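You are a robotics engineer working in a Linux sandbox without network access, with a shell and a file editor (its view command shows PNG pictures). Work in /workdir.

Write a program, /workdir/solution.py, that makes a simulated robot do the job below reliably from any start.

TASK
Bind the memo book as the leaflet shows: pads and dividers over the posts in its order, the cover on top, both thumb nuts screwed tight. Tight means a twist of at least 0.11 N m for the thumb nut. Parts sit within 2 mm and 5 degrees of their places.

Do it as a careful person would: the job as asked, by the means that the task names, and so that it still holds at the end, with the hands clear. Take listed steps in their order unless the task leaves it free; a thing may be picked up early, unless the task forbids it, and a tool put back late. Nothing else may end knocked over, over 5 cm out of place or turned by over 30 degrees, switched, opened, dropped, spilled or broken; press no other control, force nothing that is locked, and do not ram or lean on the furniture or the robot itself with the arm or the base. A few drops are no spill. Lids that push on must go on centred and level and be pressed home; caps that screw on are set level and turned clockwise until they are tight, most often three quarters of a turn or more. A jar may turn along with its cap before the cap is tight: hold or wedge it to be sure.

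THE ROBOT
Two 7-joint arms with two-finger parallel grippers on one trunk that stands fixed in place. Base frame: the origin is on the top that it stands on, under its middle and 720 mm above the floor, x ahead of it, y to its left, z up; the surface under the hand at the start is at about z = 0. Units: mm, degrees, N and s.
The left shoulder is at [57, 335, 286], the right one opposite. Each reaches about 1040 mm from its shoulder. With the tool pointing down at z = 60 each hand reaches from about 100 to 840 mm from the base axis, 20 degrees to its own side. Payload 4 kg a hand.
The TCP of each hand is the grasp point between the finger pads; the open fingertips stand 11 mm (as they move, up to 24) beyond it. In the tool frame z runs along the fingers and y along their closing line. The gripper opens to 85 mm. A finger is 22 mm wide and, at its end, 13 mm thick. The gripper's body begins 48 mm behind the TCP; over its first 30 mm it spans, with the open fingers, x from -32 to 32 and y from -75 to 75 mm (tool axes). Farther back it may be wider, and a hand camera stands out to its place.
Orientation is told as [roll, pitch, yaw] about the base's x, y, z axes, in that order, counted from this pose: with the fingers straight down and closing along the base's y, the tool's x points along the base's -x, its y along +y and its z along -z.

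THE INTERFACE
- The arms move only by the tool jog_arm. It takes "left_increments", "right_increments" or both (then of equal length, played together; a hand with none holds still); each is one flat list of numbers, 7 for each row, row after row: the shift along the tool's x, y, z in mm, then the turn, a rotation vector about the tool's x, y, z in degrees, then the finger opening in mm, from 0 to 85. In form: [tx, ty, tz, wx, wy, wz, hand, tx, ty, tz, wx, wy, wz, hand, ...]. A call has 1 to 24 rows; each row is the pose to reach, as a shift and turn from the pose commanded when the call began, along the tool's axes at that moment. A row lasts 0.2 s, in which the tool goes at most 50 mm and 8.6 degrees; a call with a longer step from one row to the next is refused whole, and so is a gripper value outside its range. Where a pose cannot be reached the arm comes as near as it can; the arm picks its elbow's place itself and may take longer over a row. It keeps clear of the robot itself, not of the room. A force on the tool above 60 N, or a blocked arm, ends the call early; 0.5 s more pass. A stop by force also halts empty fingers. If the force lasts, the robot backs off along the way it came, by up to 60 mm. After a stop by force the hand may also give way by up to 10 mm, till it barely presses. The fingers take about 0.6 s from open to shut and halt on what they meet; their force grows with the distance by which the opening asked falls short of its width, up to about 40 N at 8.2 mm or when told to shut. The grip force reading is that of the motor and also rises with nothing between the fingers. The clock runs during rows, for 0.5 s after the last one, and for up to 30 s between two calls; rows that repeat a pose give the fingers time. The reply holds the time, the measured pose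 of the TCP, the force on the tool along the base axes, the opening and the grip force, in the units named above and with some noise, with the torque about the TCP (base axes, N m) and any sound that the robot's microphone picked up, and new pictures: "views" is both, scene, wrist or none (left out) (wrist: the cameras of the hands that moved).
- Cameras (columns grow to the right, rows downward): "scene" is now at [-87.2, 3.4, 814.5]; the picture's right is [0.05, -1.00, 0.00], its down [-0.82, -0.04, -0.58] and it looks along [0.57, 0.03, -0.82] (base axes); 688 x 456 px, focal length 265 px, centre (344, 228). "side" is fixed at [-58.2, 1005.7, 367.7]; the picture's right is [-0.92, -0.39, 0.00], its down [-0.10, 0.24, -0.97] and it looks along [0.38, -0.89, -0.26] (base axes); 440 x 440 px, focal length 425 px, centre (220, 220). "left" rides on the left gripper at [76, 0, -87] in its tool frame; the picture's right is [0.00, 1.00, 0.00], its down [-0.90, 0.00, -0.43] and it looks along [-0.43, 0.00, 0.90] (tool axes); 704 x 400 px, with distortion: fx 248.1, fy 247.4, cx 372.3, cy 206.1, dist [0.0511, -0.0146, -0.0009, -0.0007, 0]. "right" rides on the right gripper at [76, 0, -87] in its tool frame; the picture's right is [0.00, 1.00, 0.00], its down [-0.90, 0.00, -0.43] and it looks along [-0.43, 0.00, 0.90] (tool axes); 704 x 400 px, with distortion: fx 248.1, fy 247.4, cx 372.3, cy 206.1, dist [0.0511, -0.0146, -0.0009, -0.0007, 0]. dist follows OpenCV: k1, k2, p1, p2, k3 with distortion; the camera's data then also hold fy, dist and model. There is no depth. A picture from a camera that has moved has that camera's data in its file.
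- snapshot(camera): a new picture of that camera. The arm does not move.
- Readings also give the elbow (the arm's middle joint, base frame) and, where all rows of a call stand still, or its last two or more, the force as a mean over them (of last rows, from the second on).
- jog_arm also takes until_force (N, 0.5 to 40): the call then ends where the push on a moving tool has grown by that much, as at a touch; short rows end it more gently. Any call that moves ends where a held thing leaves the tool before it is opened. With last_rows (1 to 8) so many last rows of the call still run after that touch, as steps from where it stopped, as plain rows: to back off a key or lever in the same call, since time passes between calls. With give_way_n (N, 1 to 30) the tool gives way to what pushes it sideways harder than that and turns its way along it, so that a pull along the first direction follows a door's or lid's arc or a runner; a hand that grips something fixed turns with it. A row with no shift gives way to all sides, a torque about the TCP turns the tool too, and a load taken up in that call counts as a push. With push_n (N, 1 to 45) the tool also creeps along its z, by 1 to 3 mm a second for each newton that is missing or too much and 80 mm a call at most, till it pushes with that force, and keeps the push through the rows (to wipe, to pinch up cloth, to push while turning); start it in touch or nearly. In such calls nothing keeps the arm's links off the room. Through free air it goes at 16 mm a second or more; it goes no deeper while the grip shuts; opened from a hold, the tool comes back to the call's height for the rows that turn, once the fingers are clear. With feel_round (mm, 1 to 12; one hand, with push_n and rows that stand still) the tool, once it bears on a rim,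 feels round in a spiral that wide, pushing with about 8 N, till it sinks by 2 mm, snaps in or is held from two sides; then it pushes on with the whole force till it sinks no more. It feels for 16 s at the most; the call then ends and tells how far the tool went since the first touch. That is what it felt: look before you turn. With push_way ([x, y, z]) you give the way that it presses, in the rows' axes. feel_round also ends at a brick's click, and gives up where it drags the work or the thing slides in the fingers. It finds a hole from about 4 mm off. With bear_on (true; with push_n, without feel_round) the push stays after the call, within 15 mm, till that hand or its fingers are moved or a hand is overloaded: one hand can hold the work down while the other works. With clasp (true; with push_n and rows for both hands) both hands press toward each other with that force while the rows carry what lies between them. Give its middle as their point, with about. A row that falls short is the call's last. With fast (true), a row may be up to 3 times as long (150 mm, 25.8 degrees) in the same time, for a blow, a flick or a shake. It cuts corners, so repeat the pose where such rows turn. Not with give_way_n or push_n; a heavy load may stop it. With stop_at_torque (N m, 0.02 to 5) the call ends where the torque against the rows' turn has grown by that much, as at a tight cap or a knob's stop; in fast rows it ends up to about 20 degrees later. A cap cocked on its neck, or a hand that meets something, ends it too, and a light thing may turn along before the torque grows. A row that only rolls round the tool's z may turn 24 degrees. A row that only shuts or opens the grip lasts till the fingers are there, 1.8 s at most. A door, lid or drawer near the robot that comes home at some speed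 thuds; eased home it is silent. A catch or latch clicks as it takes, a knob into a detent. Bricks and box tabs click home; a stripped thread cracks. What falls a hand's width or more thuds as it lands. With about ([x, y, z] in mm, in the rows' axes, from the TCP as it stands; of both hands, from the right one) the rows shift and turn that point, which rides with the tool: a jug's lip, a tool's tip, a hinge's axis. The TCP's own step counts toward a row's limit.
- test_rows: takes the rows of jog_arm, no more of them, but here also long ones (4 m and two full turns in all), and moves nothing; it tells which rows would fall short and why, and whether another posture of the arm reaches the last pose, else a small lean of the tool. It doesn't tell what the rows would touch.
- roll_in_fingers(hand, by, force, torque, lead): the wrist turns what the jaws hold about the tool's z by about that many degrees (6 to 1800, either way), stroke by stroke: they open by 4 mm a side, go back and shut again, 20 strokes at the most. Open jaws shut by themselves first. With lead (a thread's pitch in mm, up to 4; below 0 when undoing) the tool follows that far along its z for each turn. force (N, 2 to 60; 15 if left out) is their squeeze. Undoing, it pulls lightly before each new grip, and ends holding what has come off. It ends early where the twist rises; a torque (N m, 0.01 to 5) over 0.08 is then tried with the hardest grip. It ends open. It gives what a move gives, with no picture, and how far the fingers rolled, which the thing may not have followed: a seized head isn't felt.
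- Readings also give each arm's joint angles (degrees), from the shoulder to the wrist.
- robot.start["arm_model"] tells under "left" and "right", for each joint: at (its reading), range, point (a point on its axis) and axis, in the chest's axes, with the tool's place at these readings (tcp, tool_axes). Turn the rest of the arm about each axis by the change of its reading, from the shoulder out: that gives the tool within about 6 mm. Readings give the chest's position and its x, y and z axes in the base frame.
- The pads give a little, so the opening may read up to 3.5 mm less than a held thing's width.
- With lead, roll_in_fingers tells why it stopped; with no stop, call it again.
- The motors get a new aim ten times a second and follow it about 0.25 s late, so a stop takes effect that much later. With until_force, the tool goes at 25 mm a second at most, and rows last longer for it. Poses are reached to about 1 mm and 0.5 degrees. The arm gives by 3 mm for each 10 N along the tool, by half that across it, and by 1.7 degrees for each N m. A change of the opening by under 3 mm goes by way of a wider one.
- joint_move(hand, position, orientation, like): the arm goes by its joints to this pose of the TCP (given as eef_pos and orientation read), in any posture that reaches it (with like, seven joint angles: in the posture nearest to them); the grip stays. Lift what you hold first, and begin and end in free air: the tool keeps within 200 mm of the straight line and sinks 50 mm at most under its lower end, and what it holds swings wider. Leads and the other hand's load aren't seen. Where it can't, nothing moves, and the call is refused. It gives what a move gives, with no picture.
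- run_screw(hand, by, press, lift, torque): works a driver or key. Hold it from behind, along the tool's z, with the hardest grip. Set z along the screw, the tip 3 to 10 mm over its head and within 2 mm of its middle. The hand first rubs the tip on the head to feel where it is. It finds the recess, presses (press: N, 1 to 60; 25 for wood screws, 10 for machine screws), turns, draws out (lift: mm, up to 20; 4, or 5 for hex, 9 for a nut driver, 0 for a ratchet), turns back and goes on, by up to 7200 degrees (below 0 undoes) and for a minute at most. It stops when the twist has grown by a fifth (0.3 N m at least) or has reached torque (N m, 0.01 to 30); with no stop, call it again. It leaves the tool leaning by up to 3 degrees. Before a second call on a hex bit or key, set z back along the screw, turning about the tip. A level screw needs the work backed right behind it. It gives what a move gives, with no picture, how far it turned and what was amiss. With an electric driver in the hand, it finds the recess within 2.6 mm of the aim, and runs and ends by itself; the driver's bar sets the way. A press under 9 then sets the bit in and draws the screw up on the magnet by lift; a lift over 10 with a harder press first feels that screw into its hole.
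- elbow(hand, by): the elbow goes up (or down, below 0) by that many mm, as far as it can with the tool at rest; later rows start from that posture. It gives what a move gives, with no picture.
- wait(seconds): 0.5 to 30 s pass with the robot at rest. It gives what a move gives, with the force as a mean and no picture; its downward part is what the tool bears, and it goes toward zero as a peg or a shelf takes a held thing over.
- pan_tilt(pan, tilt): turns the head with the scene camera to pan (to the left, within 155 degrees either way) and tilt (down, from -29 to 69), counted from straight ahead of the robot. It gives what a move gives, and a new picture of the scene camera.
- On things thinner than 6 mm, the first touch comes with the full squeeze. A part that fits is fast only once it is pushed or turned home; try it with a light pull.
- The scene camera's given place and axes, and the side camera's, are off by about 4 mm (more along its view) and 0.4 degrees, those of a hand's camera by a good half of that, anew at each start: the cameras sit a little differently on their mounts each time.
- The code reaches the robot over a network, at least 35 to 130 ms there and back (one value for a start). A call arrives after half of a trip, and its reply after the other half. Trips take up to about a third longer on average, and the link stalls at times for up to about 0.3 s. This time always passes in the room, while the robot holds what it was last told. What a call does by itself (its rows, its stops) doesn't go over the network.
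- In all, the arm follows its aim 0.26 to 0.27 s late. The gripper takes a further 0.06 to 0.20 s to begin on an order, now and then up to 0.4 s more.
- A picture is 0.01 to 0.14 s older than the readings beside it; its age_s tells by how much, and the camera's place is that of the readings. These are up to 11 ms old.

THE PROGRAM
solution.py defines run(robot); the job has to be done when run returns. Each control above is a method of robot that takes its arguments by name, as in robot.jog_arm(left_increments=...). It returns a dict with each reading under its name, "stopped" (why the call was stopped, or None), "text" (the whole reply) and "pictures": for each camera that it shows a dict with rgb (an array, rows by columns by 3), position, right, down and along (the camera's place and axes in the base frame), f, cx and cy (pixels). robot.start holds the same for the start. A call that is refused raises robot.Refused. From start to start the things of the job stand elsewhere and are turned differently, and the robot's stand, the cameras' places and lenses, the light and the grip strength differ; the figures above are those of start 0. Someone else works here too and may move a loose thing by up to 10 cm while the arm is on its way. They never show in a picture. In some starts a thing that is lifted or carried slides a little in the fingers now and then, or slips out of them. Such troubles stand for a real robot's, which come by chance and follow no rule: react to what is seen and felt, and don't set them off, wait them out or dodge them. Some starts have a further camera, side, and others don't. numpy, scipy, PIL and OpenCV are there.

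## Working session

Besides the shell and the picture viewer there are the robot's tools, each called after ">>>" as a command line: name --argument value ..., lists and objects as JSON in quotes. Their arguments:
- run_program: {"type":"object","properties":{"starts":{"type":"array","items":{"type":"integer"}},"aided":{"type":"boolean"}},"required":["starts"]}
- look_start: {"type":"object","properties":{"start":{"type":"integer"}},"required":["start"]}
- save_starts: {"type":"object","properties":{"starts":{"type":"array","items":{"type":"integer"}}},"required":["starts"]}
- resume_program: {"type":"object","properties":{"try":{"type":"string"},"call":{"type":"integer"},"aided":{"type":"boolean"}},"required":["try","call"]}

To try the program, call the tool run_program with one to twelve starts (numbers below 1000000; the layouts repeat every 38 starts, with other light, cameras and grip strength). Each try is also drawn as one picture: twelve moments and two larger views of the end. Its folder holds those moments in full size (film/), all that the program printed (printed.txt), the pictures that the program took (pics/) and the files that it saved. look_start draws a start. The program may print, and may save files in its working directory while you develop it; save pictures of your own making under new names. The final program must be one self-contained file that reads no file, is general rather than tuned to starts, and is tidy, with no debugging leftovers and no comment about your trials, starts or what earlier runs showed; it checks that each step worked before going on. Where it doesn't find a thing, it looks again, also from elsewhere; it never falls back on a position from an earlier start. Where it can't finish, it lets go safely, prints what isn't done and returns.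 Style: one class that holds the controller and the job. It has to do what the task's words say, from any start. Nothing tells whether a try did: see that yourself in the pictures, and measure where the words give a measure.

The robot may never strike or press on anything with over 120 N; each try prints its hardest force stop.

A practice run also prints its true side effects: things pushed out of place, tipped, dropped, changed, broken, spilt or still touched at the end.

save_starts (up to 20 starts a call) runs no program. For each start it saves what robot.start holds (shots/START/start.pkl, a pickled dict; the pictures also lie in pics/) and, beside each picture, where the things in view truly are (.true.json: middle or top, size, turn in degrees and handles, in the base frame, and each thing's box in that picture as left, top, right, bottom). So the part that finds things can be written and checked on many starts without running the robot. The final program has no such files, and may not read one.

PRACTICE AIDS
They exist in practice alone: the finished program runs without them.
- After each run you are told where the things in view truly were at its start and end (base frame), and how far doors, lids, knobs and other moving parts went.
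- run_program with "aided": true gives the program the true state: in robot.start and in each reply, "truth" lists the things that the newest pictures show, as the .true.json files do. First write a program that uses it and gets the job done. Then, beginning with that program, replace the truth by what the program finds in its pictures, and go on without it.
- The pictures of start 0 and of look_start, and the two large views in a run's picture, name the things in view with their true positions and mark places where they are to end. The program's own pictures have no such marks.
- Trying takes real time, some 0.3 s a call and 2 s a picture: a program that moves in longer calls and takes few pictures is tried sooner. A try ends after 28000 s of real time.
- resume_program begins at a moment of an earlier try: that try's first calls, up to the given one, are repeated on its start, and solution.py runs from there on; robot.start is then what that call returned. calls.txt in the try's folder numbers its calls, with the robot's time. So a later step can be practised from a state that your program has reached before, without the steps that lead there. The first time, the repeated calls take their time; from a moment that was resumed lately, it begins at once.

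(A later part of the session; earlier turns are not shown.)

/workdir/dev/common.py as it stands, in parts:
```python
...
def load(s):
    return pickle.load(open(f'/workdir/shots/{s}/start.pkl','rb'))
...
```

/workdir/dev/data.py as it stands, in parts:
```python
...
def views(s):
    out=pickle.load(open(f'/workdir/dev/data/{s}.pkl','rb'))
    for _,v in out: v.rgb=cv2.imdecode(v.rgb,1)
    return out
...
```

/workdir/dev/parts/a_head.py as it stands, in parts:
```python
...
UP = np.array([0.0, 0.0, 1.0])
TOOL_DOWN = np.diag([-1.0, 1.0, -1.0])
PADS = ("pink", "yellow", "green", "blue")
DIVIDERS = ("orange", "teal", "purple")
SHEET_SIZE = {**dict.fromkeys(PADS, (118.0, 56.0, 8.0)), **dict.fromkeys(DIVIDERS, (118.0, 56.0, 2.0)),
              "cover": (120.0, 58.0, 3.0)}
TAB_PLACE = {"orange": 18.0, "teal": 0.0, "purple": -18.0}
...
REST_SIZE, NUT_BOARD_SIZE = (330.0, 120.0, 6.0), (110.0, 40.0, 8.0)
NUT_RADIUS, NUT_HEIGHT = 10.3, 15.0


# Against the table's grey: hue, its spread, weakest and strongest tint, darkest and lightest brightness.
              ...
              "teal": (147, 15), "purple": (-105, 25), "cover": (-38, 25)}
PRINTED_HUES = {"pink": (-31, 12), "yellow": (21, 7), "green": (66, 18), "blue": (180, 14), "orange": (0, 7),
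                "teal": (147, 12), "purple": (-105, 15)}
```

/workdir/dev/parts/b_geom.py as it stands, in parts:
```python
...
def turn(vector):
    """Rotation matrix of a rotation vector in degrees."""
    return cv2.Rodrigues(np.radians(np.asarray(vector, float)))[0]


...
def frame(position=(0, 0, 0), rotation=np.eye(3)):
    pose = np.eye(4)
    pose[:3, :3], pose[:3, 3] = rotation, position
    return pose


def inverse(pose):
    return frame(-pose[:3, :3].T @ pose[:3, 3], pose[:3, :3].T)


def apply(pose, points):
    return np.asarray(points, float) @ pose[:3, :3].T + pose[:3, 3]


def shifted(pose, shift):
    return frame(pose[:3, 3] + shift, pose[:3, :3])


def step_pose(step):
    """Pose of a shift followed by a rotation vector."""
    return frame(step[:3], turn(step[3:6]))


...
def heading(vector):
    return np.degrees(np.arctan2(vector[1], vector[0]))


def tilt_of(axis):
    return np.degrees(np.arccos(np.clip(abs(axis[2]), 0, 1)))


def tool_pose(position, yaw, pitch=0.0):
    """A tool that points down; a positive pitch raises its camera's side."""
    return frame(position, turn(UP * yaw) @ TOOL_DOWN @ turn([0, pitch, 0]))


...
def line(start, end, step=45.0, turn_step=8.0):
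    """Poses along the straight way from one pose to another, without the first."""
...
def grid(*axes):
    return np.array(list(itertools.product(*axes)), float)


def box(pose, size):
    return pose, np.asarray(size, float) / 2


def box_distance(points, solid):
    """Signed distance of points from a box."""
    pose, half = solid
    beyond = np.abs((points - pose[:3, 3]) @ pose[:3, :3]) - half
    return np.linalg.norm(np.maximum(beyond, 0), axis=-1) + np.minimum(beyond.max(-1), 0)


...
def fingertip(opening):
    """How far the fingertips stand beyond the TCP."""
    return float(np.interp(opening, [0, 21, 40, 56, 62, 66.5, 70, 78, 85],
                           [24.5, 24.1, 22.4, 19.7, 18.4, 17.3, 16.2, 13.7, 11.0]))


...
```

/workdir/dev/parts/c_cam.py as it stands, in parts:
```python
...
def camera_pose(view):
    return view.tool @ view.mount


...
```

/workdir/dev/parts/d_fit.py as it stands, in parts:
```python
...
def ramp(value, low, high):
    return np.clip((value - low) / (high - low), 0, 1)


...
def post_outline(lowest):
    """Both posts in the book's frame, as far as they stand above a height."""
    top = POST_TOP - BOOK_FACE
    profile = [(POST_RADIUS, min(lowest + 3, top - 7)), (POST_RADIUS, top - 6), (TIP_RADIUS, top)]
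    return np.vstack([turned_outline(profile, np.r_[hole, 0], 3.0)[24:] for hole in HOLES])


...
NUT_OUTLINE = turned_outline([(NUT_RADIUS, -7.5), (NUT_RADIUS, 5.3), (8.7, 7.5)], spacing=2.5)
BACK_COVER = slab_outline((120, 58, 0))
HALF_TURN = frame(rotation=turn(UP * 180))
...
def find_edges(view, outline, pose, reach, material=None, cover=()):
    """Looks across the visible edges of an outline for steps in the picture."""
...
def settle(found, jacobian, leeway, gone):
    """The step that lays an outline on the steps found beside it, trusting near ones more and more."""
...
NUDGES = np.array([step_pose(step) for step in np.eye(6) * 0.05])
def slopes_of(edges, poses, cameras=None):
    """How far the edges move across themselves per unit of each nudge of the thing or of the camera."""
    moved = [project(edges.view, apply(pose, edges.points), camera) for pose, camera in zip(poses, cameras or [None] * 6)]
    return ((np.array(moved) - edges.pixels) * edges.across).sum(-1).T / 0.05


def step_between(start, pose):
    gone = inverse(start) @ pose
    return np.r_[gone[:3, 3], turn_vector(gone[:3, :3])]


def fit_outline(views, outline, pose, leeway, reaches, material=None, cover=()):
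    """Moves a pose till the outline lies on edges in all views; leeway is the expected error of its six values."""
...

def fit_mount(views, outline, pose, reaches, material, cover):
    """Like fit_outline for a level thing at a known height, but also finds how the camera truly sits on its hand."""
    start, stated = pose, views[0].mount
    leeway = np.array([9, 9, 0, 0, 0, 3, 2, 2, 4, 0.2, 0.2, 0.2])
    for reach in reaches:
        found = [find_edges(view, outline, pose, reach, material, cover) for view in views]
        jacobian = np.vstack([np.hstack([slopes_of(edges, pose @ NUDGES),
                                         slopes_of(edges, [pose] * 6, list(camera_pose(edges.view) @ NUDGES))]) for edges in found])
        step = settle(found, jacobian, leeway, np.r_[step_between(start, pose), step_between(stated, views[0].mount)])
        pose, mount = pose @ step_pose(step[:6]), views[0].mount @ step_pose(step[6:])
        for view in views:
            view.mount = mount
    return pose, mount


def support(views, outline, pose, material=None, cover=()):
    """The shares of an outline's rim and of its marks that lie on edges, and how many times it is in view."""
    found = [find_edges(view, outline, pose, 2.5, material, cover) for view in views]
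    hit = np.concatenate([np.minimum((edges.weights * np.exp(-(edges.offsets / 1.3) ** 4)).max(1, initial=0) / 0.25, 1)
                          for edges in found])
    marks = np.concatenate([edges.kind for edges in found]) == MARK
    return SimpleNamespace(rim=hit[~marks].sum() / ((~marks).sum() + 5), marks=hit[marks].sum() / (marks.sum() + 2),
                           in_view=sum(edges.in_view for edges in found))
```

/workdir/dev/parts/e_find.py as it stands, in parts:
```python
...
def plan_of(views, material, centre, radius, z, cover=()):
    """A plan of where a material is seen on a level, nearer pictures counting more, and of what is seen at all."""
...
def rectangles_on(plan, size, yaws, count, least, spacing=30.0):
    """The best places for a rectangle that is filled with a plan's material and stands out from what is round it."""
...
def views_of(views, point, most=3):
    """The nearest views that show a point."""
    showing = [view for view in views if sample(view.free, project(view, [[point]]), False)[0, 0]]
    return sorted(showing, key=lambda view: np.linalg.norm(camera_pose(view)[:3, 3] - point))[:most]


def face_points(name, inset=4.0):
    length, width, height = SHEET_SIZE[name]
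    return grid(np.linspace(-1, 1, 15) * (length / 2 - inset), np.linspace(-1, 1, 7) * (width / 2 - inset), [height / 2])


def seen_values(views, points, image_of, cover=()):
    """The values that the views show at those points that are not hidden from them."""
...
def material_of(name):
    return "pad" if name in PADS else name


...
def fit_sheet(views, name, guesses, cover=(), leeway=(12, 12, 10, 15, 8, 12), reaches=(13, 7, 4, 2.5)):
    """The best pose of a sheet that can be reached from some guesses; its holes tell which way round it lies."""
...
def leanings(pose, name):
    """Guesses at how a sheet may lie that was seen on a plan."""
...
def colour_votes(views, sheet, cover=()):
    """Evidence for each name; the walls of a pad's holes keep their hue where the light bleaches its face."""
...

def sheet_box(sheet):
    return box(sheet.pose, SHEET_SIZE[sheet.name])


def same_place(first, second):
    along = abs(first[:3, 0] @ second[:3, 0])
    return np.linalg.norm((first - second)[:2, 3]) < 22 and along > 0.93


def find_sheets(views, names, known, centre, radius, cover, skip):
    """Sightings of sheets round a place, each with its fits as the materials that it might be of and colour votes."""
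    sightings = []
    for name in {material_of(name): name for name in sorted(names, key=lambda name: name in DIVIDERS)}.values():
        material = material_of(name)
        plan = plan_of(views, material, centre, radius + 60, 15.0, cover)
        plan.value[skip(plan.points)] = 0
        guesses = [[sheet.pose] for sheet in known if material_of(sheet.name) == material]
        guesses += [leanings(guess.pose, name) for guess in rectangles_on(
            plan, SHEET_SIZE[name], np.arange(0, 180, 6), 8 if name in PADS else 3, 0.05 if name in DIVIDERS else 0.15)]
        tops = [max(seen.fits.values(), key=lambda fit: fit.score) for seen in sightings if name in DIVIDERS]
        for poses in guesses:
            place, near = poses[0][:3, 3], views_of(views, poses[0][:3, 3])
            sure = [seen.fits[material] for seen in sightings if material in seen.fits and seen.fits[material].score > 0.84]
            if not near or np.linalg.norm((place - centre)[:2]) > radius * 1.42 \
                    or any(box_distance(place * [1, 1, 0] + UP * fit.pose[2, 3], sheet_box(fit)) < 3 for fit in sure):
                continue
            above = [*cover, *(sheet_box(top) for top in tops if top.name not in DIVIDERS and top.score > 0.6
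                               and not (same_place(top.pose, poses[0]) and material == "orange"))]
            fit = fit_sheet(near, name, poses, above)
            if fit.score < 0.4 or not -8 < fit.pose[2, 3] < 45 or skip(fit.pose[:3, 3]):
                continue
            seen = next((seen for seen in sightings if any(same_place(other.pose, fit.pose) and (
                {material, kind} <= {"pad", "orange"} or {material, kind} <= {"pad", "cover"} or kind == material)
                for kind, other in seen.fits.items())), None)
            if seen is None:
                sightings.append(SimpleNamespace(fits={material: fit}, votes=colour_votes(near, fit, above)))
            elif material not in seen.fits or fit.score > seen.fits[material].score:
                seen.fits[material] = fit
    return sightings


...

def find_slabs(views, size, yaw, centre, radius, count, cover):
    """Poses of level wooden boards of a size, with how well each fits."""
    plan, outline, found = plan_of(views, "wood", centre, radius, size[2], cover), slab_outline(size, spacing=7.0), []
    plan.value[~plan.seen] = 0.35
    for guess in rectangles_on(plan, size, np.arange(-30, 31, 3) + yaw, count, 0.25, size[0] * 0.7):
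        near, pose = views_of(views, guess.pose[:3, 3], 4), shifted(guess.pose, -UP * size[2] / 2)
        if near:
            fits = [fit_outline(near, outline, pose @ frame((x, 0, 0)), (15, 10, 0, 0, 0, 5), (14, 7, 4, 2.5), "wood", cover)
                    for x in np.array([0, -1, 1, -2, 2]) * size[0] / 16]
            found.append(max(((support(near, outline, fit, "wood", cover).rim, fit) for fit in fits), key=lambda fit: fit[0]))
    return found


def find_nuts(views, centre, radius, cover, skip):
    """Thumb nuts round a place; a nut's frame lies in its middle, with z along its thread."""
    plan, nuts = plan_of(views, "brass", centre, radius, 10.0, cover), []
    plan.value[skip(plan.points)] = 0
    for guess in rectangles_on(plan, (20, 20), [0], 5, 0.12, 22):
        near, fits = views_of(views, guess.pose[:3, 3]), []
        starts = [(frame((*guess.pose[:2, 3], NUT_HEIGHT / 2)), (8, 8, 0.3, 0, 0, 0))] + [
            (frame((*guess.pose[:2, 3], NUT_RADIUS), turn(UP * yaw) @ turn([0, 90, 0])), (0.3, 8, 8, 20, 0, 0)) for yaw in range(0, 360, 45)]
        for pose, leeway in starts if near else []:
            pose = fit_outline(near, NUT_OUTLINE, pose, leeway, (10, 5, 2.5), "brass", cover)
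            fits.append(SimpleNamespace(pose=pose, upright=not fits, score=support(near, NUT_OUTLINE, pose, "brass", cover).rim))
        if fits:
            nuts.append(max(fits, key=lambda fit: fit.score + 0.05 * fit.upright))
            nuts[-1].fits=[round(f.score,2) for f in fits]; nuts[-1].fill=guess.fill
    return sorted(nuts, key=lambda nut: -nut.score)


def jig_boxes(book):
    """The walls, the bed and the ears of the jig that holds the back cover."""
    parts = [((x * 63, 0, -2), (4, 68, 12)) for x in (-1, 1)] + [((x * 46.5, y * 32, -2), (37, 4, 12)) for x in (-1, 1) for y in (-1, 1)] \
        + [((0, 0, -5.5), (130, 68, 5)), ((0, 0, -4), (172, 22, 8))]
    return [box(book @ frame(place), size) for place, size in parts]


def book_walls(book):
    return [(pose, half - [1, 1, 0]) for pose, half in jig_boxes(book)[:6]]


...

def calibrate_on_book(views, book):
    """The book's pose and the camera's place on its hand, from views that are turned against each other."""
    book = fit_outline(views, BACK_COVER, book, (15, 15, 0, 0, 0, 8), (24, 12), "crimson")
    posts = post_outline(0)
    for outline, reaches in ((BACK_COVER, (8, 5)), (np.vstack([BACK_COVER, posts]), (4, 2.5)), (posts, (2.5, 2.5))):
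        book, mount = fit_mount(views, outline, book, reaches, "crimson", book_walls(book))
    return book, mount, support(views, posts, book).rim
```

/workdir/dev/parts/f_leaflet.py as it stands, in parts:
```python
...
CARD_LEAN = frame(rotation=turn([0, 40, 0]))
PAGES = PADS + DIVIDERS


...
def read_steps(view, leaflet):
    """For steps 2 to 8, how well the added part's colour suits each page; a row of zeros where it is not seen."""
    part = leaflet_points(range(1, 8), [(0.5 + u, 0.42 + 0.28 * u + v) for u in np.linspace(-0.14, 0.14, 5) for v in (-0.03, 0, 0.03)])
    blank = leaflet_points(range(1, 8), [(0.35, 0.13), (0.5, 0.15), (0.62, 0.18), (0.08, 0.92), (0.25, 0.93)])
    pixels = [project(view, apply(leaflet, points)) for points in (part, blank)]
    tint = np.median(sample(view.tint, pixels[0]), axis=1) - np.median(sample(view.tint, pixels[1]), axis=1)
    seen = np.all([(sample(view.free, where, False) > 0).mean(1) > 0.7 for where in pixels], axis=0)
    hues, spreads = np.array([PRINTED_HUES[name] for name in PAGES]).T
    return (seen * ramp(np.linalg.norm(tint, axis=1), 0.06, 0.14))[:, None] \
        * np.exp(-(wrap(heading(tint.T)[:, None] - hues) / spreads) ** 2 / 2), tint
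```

```bash
cd /workdir/dev/parts; python - <<'EOF'
import re
s=open('a_head.py').read()
s=s[:s.index('PRINTED_HUES')]+'''PRINTED_HUES = {"pink": (-48, 12), "yellow": (22, 7), "green": (87, 18), "blue": (-178, 11), "orange": (1, 7),
                "teal": (150, 11), "purple": (-121, 15)}
'''
s=s.replace('''DIVIDERS = ("orange", "teal", "purple")
''','''DIVIDERS = ("orange", "teal", "purple")
PAGES = PADS + DIVIDERS
''').replace('''NUT_RADIUS, NUT_HEIGHT = 10.3, 15.0

''','''NUT_RADIUS, NUT_HEIGHT, THREAD_PITCH = 10.3, 15.0, 0.8
TIGHT, TIGHTEN_TO = 0.11, 0.16
''')
open('a_head.py','w').write(s)
s=open('f_leaflet.py').read()
s=s.replace('PAGES = PADS + DIVIDERS\n','').replace(' ** 2 / 2), tint',' ** 2 / 2)')
s+='''

def order_of(evidence):
    """The pages in the order that the evidence of read_steps tells, or None while a step is in doubt."""
    steps, pages = linear_sum_assignment(-evidence)
    if (evidence[steps, pages] < 0.4).any() or (evidence.argmax(1) != pages).any():
        return None
    return [PAGES[page] for page in pages]
'''
open('f_leaflet.py','w').write(s)

s=open('e_find.py').read()
a=s.index('def sheet_box(sheet):'); b=s.index('def find_slabs')
s=s[:a]+'''def sheet_box(sheet):
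    return box(sheet.pose, SHEET_SIZE[sheet.name])


def same_place(first, second):
    along = abs(first[:3, 0] @ second[:3, 0])
    return np.linalg.norm((first - second)[:2, 3]) < 22 and along > 0.93


def best_fit(sighting):
    return max(sighting.fits.values(), key=lambda fit: fit.score)


def may_be(sighting, material, pose):
    """Whether a fit may show the same sheet as a sighting; in some light a pad looks like the orange or the cover."""
    return any(same_place(fit.pose, pose) and (kind == material or {material, kind} in ({"pad", "orange"}, {"pad", "cover"}))
               for kind, fit in sighting.fits.items())


def find_sheets(views, names, known, centre, radius, cover, skip):
    """Sightings of sheets round a place, each with its fits as the materials that it might be of and colour votes."""
    sightings = []
    for name in {material_of(name): name for name in sorted(names, key=lambda name: name in DIVIDERS)}.values():
        material = material_of(name)
        plan = plan_of(views, material, centre, radius + 60, centre[2], cover)
        plan.value[skip(plan.points)] = 0
        guesses = [[sheet.pose] for sheet in known if material_of(sheet.name) == material]
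        guesses += [leanings(guess.pose, name) for guess in rectangles_on(
            plan, SHEET_SIZE[name], np.arange(0, 180, 6), 8 if name in PADS else 3, 0.05 if name in DIVIDERS else 0.15)]
        tops = [best_fit(seen) for seen in sightings if name in DIVIDERS]
        for poses in guesses:
            place, near = poses[0][:3, 3], views_of(views, poses[0][:3, 3])
            sure = [seen.fits[material] for seen in sightings if material in seen.fits and seen.fits[material].score > 0.84]
            if not near or np.linalg.norm((place - centre)[:2]) > radius * 1.42 \\
                    or any(box_distance(place * [1, 1, 0] + UP * fit.pose[2, 3], sheet_box(fit)) < 3 for fit in sure):
                continue
            above = [*cover, *(sheet_box(top) for top in tops if top.name not in DIVIDERS and top.score > 0.6
                               and not (same_place(top.pose, poses[0]) and material == "orange"))]
            fit = fit_sheet(near, name, poses, above)
            if fit.score < 0.4 or not -8 < fit.pose[2, 3] < max(centre[2], 15) + 30 or skip(fit.pose[:3, 3]):
                continue
            seen = next((seen for seen in sightings if may_be(seen, material, fit.pose)), None)
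            if seen is None:
                sightings.append(SimpleNamespace(fits={material: fit}, votes=colour_votes(near, fit, above), views=views))
            elif material not in seen.fits or fit.score > seen.fits[material].score:
                seen.fits[material] = fit
    return sightings


def merge_sightings(known, sightings, views, centre, radius, cover):
    """Known sheets as new sightings confirm them; those that should show in the views but don't lose their credit."""
    merged, left = [], list(sightings)
    for sheet in known:
        rim = apply(sheet.pose, face_points(sheet.name, 0))
        framed = len(seen_values(views, rim, lambda view: view.light, cover)) > 0.9 * len(rim) \\
            and np.linalg.norm((sheet.pose[:3, 3] - centre)[:2]) < radius
        twins = [index for index, seen in enumerate(left) if may_be(seen, material_of(sheet.name), sheet.pose)]
        if twins:
            twin = left.pop(twins[0])
            better = twin if best_fit(twin).score > sheet.score - 0.25 * framed else sheet
            merged.append(SimpleNamespace(fits=better.fits, views=better.views, votes=0.6 * sheet.votes + twin.votes))
        else:
            fits = {kind: SimpleNamespace(**{**vars(fit), "score": fit.score * (0.55 if framed else 1)}) for kind, fit in sheet.fits.items()}
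            merged.append(SimpleNamespace(fits=fits, views=sheet.views, votes=sheet.votes))
    return merged + left


def name_sheets(sightings, names):
    """Gives each name to the sighting that suits it best, all at once."""
    gain = np.zeros((len(sightings), len(names)))
    for (row, seen), (column, name) in itertools.product(enumerate(sightings), enumerate(names)):
        if material_of(name) in seen.fits:
            share = seen.votes[list(SHEET_SIZE).index(name)] / (seen.votes.max() + 0.15)
            gain[row, column] = seen.fits[material_of(name)].score * (0.4 + 0.6 * share)
    sheets = {}
    for row, column in zip(*linear_sum_assignment(-gain)):
        if gain[row, column] > 0.3:
            fit = sightings[row].fits[material_of(names[column])]
            sheets[names[column]] = SimpleNamespace(**{**vars(fit), **vars(sightings[row]), "name": names[column]})
    return sheets


'''+s[b:]
a=s.index('def find_nuts'); b=s.index('def jig_boxes')
s=s[:a]+'''def fit_nut(views, pose, cover=(), reaches=(10, 5, 2.5)):
    """A nut near a pose, standing or lying as that is; its frame lies in its middle, with z toward its cap."""
    upright = tilt_of(pose[:3, 2]) < 45
    pose = fit_outline(views, NUT_OUTLINE, pose, (8, 8, 0.3, 0, 0, 0) if upright else (0.3, 8, 8, 20, 0, 0), reaches, "brass", cover)
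    return SimpleNamespace(name="nut", pose=pose, upright=upright, views=views,
                           score=support(views, NUT_OUTLINE, pose, "brass", cover).rim)


def find_nuts(views, centre, radius, cover, skip, ground):
    """Thumb nuts round a place, the clearest first."""
    plan, nuts = plan_of(views, "brass", centre, radius, 10.0, cover), []
    plan.value[skip(plan.points)] = 0
    for guess in rectangles_on(plan, (20, 20), [0], 5, 0.12, 22):
        near, foot = views_of(views, guess.pose[:3, 3]), guess.pose[:3, 3] * [1, 1, 0]
        starts = [start for level in ground(foot) for start in (
            frame(foot + UP * (level + NUT_HEIGHT / 2)),
            *(frame(foot + UP * (level + NUT_RADIUS), turn(UP * yaw) @ turn([0, 90, 0])) for yaw in range(0, 360, 45)))]
        if near:
            nuts.append(max((fit_nut(near, start, cover) for start in starts), key=lambda nut: nut.score + 0.05 * nut.upright))
            nuts[-1].score *= ramp(guess.fill, 0.05, 0.3)
    return sorted((nut for nut in nuts if nut.score > 0.5), key=lambda nut: -nut.score)


'''+s[b:]
a=s.index('def calibrate_on_book')
s=s[:a]+'''def calibrate_on_book(views, book, leeway):
    """The book's pose and the camera's place on its hand, from views that are shifted and turned against each other."""
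    stated, posts, fits = views[0].mount, post_outline(0), []
    book = fit_outline(views, BACK_COVER, book, np.array(leeway) * 2, (24, 12), "crimson")
    book = max((book, book @ HALF_TURN), key=lambda pose: support(
        views, posts, fit_outline(views, posts, pose, (4, 4, 3, 0, 0, 2), (8, 4, 2.5))).rim)
    for depth in (0, -3.5, 3.5):
        pose, mount = book, stated @ frame((0, 0, depth))
        for outline, reaches in ((BACK_COVER, (8, 5)), (np.vstack([BACK_COVER, posts]), (4, 2.5)), (posts, (2.5, 2.5))):
            pose, mount = fit_mount(views, outline, pose, mount, leeway, reaches, book_walls(pose))
        fits.append(SimpleNamespace(book=pose, mount=mount, score=support(views, posts, pose).rim))
    return max(fits, key=lambda fit: fit.score)
'''
open('e_find.py','w').write(s)

s=open('d_fit.py').read()
a=s.index('def fit_mount'); b=s.index('def support')
s=s[:a]+'''def fit_mount(views, outline, pose, mount, leeway, reaches, cover):
    """Like fit_outline for the back cover, but also finds how the camera truly sits on its hand."""
    start, stated = pose, mount
    for view in views:
        view.mount = mount
    for reach in reaches:
        found = [find_edges(view, outline, pose, reach, "crimson", cover) for view in views]
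        jacobian = np.vstack([np.hstack([slopes_of(edges, pose @ NUDGES),
                                         slopes_of(edges, [pose] * 6, list(camera_pose(edges.view) @ NUDGES))]) for edges in found])
        step = settle(found, jacobian, np.r_[leeway, 2, 2, 4, 0.2, 0.2, 0.2], np.r_[step_between(start, pose), step_between(stated, mount)])
        pose, mount = pose @ step_pose(step[:6]), mount @ step_pose(step[6:])
        for view in views:
            view.mount = mount
    return pose, mount


'''+s[b:]
open('d_fit.py','w').write(s)
EOF
cat > g_grasp.py <<'EOF'


# ------------------------------------------------------------------------------------------------- planning grasps

def boxes_of(thing):
    """Boxes that fill a sheet, a nut or a wooden board."""
    pose = thing.pose
    if thing.name == "nut":
        return [box(pose, (2 * NUT_RADIUS, 2 * NUT_RADIUS, NUT_HEIGHT))]
    if thing.name == "rest":
        return [box(pose, REST_SIZE), *(box(pose @ frame((0, y, 9)), (REST_SIZE[0], 8, 12)) for y in (-50, 50))]
    if thing.name == "nut board":
        return [box(pose, NUT_BOARD_SIZE), *(box(pose @ frame((x, 0, 8)), (24, 8, 8)) for x in (-28, 28))]
    tabs = [box(pose @ frame((65.5, TAB_PLACE[thing.name], 0)), (13, 18, 2))] if thing.name in DIVIDERS else []
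    return [sheet_box(thing), *tabs]


def corners_of(thing):
    return np.vstack([apply(pose, grid(*[(-1, 1)] * 3) * half) for pose, half in boxes_of(thing)])


def height_map(solids, centre, radius=120, cell=1.0):
    """The height of the table or of the highest box on it, over a square round a place."""
    steps = np.arange(-radius, radius + cell, cell)
    feet = np.dstack([*np.meshgrid(centre[0] + steps, centre[1] + steps), np.zeros((len(steps),) * 2)])
    heights = np.zeros(feet.shape[:2], np.float32)
    for pose, half in solids:
        if box_distance(centre, (pose, half)) < radius * 1.5:
            foot, reach = apply(inverse(pose), feet), 1 / np.where(np.abs(pose[2, :3]) < 1e-6, 1e-6, pose[2, :3])
            first, second = (-half - foot) * reach, (half - foot) * reach
            enter, leave = np.minimum(first, second).max(-1), np.maximum(first, second).min(-1)
            heights = np.maximum(heights, np.where(enter < leave, leave, 0).astype(np.float32))
    return SimpleNamespace(corner=centre[:2] - radius, cell=cell, heights={0: heights})


def height_at(ground, points, margin=0):
    """The ground's height under points, with everything on it widened by a margin."""
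    if margin not in ground.heights:
        size = 2 * round(margin / ground.cell) + 1
        ground.heights[margin] = cv2.dilate(ground.heights[0], cv2.getStructuringElement(cv2.MORPH_ELLIPSE, (size, size)))
    heights = ground.heights[margin]
    cells = np.clip(np.round((points[..., :2] - ground.corner) / ground.cell).astype(int), 0, len(heights) - 1)
    return heights[cells[..., 1], cells[..., 0]]


def lies_on(upper, lower):
    """Whether a thing lies on a sheet, wholly or with an edge."""
    if upper.name == "nut":
        points = upper.pose[None, :3, 3]
    else:
        length, width, height = SHEET_SIZE[upper.name]
        points = apply(upper.pose, grid(np.linspace(-1, 1, 40) * (length / 2 - 2), np.linspace(-1, 1, 20) * (width / 2 - 2), [height / 2]))
    under = height_at(height_map(boxes_of(lower), lower.pose[:3, 3], 80), points)
    bias = 3 * ((lower.name in DIVIDERS) - (upper.name in DIVIDERS))
    return bool(under.any() and (points[:, 2] - under)[under > 0].mean() + bias > 1)


def grounded(sheet, ground):
    """A sheet's pose, moved up or down a little till it rests on the ground."""
    underside = apply(sheet.pose, face_points(sheet.name, 1.5) * [1, 1, -1])
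    gap = (underside[:, 2] - height_at(ground, underside)).min()
    return shifted(sheet.pose, -UP * gap) if -3 < gap < 4 else sheet.pose


def finger_points(opening):
    """Points on both fingertips and on the fingers' outer sides, in the tool frame."""
    half, tip = opening / 2, fingertip(opening)
    finger = np.vstack([grid(np.linspace(-11, 11, 6), half + np.array([0.5, 3.5, 6.5, 9.5]), [tip]),
                        *(grid((-x, 0, x), [half + y], [tip - z]) for x, y, z in ((11, 13, 7), (13, 18, 28), (20, 26, 40)))])
    return np.vstack([finger, finger * [1, -1, 1]])


def finger_room(ground, tools, opening, margin):
    """How much farther each tool could go along its z before its fingers meet the ground."""
    points = np.einsum("nij,kj->nki", tools[:, :3, :3], finger_points(opening)) + tools[:, None, :3, 3]
    return (points[..., 2] - height_at(ground, points, margin)).min(1) / -tools[:, 2, 2]


def weigh_grasps(ground, tools, costs, width, opening, wanted, enough):
    """Grasps at tool poses that reach down a thing's sides as far as wanted, or as far as the ground lets them."""
    shut, spread, shut_wide, spread_wide = (finger_room(ground, tools, gap, margin) for margin in (1, 3) for gap in (width, opening))
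    bite, sure_bite = (wanted + np.minimum(0, np.minimum(*rooms)) for rooms in ((shut, spread), (shut_wide, spread_wide)))
    costs = costs + 6 * ramp(bite, enough, 0) + 2.5 * ramp(sure_bite, bite, bite - enough) + 0.5 * ramp(bite, wanted, 0)
    return [SimpleNamespace(tool=tools[i] @ frame((0, 0, bite[i] - wanted)), cost=costs[i], width=width, opening=opening, bite=bite[i],
                            room_shut=shut[i] + wanted - bite[i], room_open=spread[i] + wanted - bite[i])
            for i in np.flatnonzero(bite > 0.5 * enough)]


def sheet_grasps(sheet, ground):
    """Ways to take a sheet across its width: along it, rolled about its length and pitched about the closing line."""
    _, width, height = SHEET_SIZE[sheet.name]
    pose, offsets, grasps = grounded(sheet, ground), np.arange(-44, 45, 4.0), []
    upright_roll = np.degrees(np.arctan2(-pose[2, 1], pose[2, 2]))
    wanted = min(height + 2.5, 6.5)
    for roll, pitch in itertools.product(sorted({0, -5, 5, *np.round(upright_roll * np.array([0.25, 0.5, 0.75, 1]))}), range(-30, 31, 10)):
        rotation = turn([roll, 0, 0]) @ turn([0, pitch, 0]) @ TOOL_DOWN
        rims = np.array([[0, -width, height], [0, width, height]]) / 2 @ rotation
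        span = np.abs(rotation[:, 1]) @ [0, width, height]
        depth = (rims[:, 2] - rims[:, 0] * rotation[0, 2] / rotation[0, 0]).max() + wanted - fingertip(span)
        tools = np.array([pose @ frame((x, 0, 0), rotation) @ frame((0, 0, depth)) for x in offsets])
        costs = (offsets / 28) ** 2 + abs(roll) / 9 + abs(pitch) / 14 + tilt_of(tools[0, :3, 2]) / 60
        for play, extra in ((13, 0), (7, 0.9)) if tilt_of(tools[0, :3, 2]) < 42 else ():
            grasps += weigh_grasps(ground, tools, costs + extra, span, span + play, wanted, min(height, 5))
    for grasp in grasps:
        grasp.grip = inverse(grasp.tool) @ pose
    return grasps


def nut_grasps(nut, ground):
    """Ways to take a nut by its round side; a lying one is taken at a slant, so that the wrist can turn it upright."""
    middle, width = nut.pose[:3, 3], 2 * NUT_RADIUS
    if nut.upright:
        turns, beyond = grid(np.arange(0, 180, 15), (0, -15, 15, -28, 28)), 3.5
    else:
        turns, beyond = grid([heading(nut.pose[:3, 2])], (-20, 20, -30, 30, -45, 45)), 3.0
    tools = np.array([tool_pose(middle, yaw, pitch) @ frame((0, 0, beyond - fingertip(width))) for yaw, pitch in turns])
    grasps = [grasp for play, extra in ((20, 0), (9, 1)) for grasp in weigh_grasps(
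        ground, tools, np.abs(turns[:, 1]) / 14 + extra, width, width + play, 11.0, 11.0)]
    for grasp in grasps:
        grasp.grip = inverse(grasp.tool) @ nut.pose
    return grasps


def overhang(name, grip, width):
    """How far the fingertips stand out under a sheet that they hold."""
    tips = apply(inverse(grip), grid((-11, 11), (-width / 2, width / 2), [fingertip(width)]))
    return -tips[:, 2].min() - SHEET_SIZE[name][2] / 2
EOF
sed -n 1,200p ../../runs/006_start4/printed.txt | cut -c1-330 | tail -22
```

```text
chest axes: [[1.0, 0.0, 0.0], [0.0, 1.0, 0.0], [0.0, 0.0, 1.0]]
 None
  truth [192.0, -162.0, 8.0] -97.0 0 [0.0, 15.0]
  truth [308.0, -180.0, 59.0] -42.0 0 [52.0, 67.0]
roll_  214.9 [307.7, -179.7, 79.2] [-0.4, -1.1, 89.5] F [-1.4, 0.3, -0.4] T [0.01, -0.04, -0.02] w 31.4 0.1 q [57, 49, -14, 76, 13, 57, 17]  {'fingers rolled': 720.0, 'strokes': 6}
: [223.7, -417.5, 663.5]
chest position: [0.1, -0.1, 285.9]
chest axes: [[1.0, 0.0, 0.0], [0.0, 1.0, 0.0], [0.0, 0.0, 1.0]]
 None
  truth [192.0, -162.0, 8.0] -97.0 0 [0.0, 15.0]
  truth [308.0, -180.0, 58.0] -44.0 0 [50.0, 65.0]
roll_  278.9 [308.1, -180.7, 79.6] [0.0, -1.9, 91.1] F [0.0, 0.1, -0.1] T [0.03, -0.02, -0.04] w 31.4 0.0 q [57, 50, -14, 75, 13, 59, 16] the twist at the wrist rose to the torque asked for {'fingers rolled': 710.0, 'strokes': 7}
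: [223.7, -417.5, 663.5]
chest position: [0.1, -0.1, 285.9]
chest axes: [[1.0, 0.0, 0.0], [0.0, 1.0, 0.0], [0.0, 0.0, 1.0]]
 the twist at the wrist rose to the torque asked for
  truth [192.0, -162.0, 8.0] -97.0 0 [0.0, 15.0]
  truth [308.0, -180.0, 56.0] -40.0 0 [49.0, 64.0]
jog_a  280.1 [306.3, -178.7, 119.7] [0.0, -1.9, 91.1] F [-0.4, -0.2, 0.0] T [-0.03, -0.02, 0.0] w 40.1 0.0 q [57, 46, -14, 73, 12, 64, 16]  
joint  290.8 [350.1, 299.7, 199.7] [0.1, -0.2, -89.8] F [-0.1, -0.4, -0.7] T [0.02, -0.03, 0.0] w 40.1 0.2 q [119, -41, 80, 124, -137, -70, 30]  
joint  299.2 [299.8, -99.7, 150.1] [-0.2, 0.2, 90.3] F [-0.4, -0.3, 1.0] T [-0.01, 0.02, 0.01] w 40.1 0.1 q [68, 33, 12, 91, -8, 56, 35]  
joint  301.9 [299.7, -99.8, 150.0] [0.1, -0.1, 89.7] F [0.5, 0.3, -1.3] T [0.02, 0.03, 0.01] w 40.1 0.0 q [42, 38, -31, 90, 22, 59, 12]  
```

```bash
cd /workdir; cat dev/x4.py | head -50; python - <<'EOF'
import pickle
L=pickle.load(open('/workdir/runs/006_start4/log.pkl','rb'))
for n,t,k,r in L:
    if 'right_eef_pos' in r: print(n[:5],t,r['right_eef_pos'],r['right_ft_force'],r['right_gripper_width'],{a:b for a,b in k.items() if 'incr' not in a},(r['stopped'] or '')[:90])
print([ (k,v) for k,v in L[-6][3].items() if k not in('pictures','truth','text')])
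EOF
```

```text
def run(robot):
    x=X(robot); h='left'
    def tr(r,name):
        for t in r['truth']:
            if t['name']==name: print('  truth',t['centre'],t['yaw'],t['tilt'],t['foot_top_z'])
    try:
        x.go(h,[289,-101,110],rpy(0,0,180),grip=40,views='wrist',quiet=True)
        x.go(h,[289,-101,28],step=20,hold=2,views='wrist')
        x.go(h,None,grip=0,hold=3,views='wrist',tag='grasp')
        x.go(h,[289,-101,100],step=20,quiet=True)
        x.go(h,[308,-179.5,100],rpy(0,0,90),hold=2,views='wrist',tag='above')
        r=x.go(h,[308,-179.5,70],step=2,until_force=3,views='wrist',tag='down'); tr(r,'thumb nut')
        r=x.go(h,None,push_n=4,hold=5,tag='push')
        for i in range(3):
            r=x.do('roll_in_fingers',hand=h,by=720,force=15,torque=0.15,lead=1.0); print(r['text'].split('head pan')[0].split('right_elbow')[1],r['stopped'])
            r=x.do('snapshot',camera='left',quiet=True); tr(r,'thumb nut')
            if x.log[-2][3]['stopped']: break
        x.grip[h]=40
        x.go(h,x.cmd[h][0]+[0,0,40],views='wrist')
        x.go(h,[300,-100,150],quiet=True)
        x.do('joint_move',hand=h,position=[350,300,200],orientation=[0,0,-90],like=[0,20,0,110,0,50,170])
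        x.do('joint_move',hand=h,position=[300,-100,150],orientation=[0,0,90],like=[60,20,0,110,0,50,30])
        x.do('joint_move',hand=h,position=[300,-100,150],orientation=[0,0,90],like=[20,20,-50,110,30,50,30])
    finally: x.dump()
jog_a  [448.0, -618.6, 263.2] [-0.6, 0.1, 0.1] 85.2 {'views': 'wrist'} 
jog_a  [448.0, -618.6, 263.3] [-0.1, 0.2, 0.1] 85.2 {'views': 'wrist'} 
jog_a grasp [448.0, -618.6, 263.2] [0.1, 0.6, 0.4] 85.2 {'views': 'wrist'} 
jog_a  [448.0, -618.6, 263.2] [0.5, -0.1, 0.1] 85.2 {} 
jog_a above [448.0, -618.6, 263.3] [0.2, -0.5, -0.9] 85.2 {'views': 'wrist'} 
jog_a down [448.0, -618.6, 263.3] [0.1, 0.6, -1.1] 85.2 {'until_force': 3, 'views': 'wrist'} stopped in row 11 (left hand): the force on the tool changed by as much as was asked; the 
jog_a push [448.0, -618.6, 263.3] [0.2, 0.3, -0.1] 85.2 {'push_n': 4} 
roll_  [448.0, -618.6, 263.3] [-0.1, -0.4, 0.2] 85.2 {'hand': 'left', 'by': 720, 'force': 15, 'torque': 0.15, 'lead': 1.0} 
roll_  [448.0, -618.6, 263.2] [-0.1, -0.6, 0.5] 85.2 {'hand': 'left', 'by': 720, 'force': 15, 'torque': 0.15, 'lead': 1.0} 
roll_  [448.0, -618.6, 263.3] [0.1, 0.3, 0.0] 85.2 {'hand': 'left', 'by': 720, 'force': 15, 'torque': 0.15, 'lead': 1.0} the twist at the wrist rose to the torque asked for
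jog_a  [448.0, -618.7, 263.2] [-0.1, 0.3, -0.4] 85.2 {'views': 'wrist'} 
jog_a  [448.1, -618.5, 263.2] [-0.2, -0.2, -0.7] 85.2 {} 
joint  [448.0, -618.6, 263.3] [0.8, 0.8, -0.1] 85.2 {'hand': 'left', 'position': [350, 300, 200], 'orientation': [0, 0, -90], 'like': [0, 20, 0, 110, 0, 50, 170]} 
joint  [448.0, -618.7, 263.2] [0.9, 0.2, -0.9] 85.2 {'hand': 'left', 'position': [300, -100, 150], 'orientation': [0, 0, 90], 'like': [60, 20, 0, 110, 0, 50, 30]} 
joint  [448.0, -618.6, 263.2] [-0.1, -0.1, -0.8] 85.2 {'hand': 'left', 'position': [300, -100, 150], 'orientation': [0, 0, 90], 'like': [20, 20, -50, 110, 30, 50, 30]} 
[('stopped', None), ('taken', '')]
```

```bash
cd /workdir; python - <<'EOF'
import pickle
L=pickle.load(open('/workdir/runs/006_start4/log.pkl','rb'))
for n,t,k,r in L[4:12]:
    if 'left_eef_pos' in r: print(n[:5],t,r['left_eef_pos'],r['left_ft_force'],r['left_gripper_width'],r['left_joint angles'][6],(r['stopped'] or ''),[a for a in r if a not in L[0][3]])
r=L[6][3]; print({k:v for k,v in r.items() if k.startswith('left')})
EOF
```

```text
jog_a above [307.8, -180.4, 100.2] [-0.1, -0.7, 0.5] 20.4 25.1  ['left_mean force', 'right_mean force']
jog_a down [307.4, -180.1, 84.0] [-0.2, 1.3, 0.9] 20.4 25.0 stopped in row 11 (left hand): the force on the tool changed by as much as was asked; the commanded pose now lies on the row's line, as far along as the tool got ['stopped in row 11 (left hand)']
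jog_a push [307.3, -179.6, 81.5] [-0.2, 3.9, 5.7] 20.4 25.1  ['left_mean force', 'right_mean force']
roll_  [307.6, -179.2, 80.4] [-0.5, 0.5, 0.0] 31.4 18.1  ['left_mean force', 'right_mean force', 'fingers rolled', 'strokes']
roll_  [307.7, -179.7, 79.2] [-1.4, 0.3, -0.4] 31.4 16.9  ['left_mean force', 'right_mean force', 'fingers rolled', 'strokes']
roll_  [308.1, -180.7, 79.6] [0.0, 0.1, -0.1] 31.4 15.5 the twist at the wrist rose to the torque asked for ['left_mean force', 'right_mean force', 'fingers rolled', 'strokes']
{'left_eef_pos': [307.3, -179.6, 81.5], 'left_orientation': [0.1, -0.2, 90.1], 'left_ft_force': [-0.2, 3.9, 5.7], 'left_mean force': [0.51, 2.0, 2.56], 'left_ft_torque': [0.08, 0.15, 0.01], 'left_gripper_width': 20.4, 'left_gripper_force': 40.5, 'left_joint angles': [63.3, 47.4, -1.2, 77.4, 1.1, 55.4, 25.1], 'left_elbow': [206.2, 56.5, 570.5], "left joints allow a turn about the tool's z of": [190.0, -240.0]}
```

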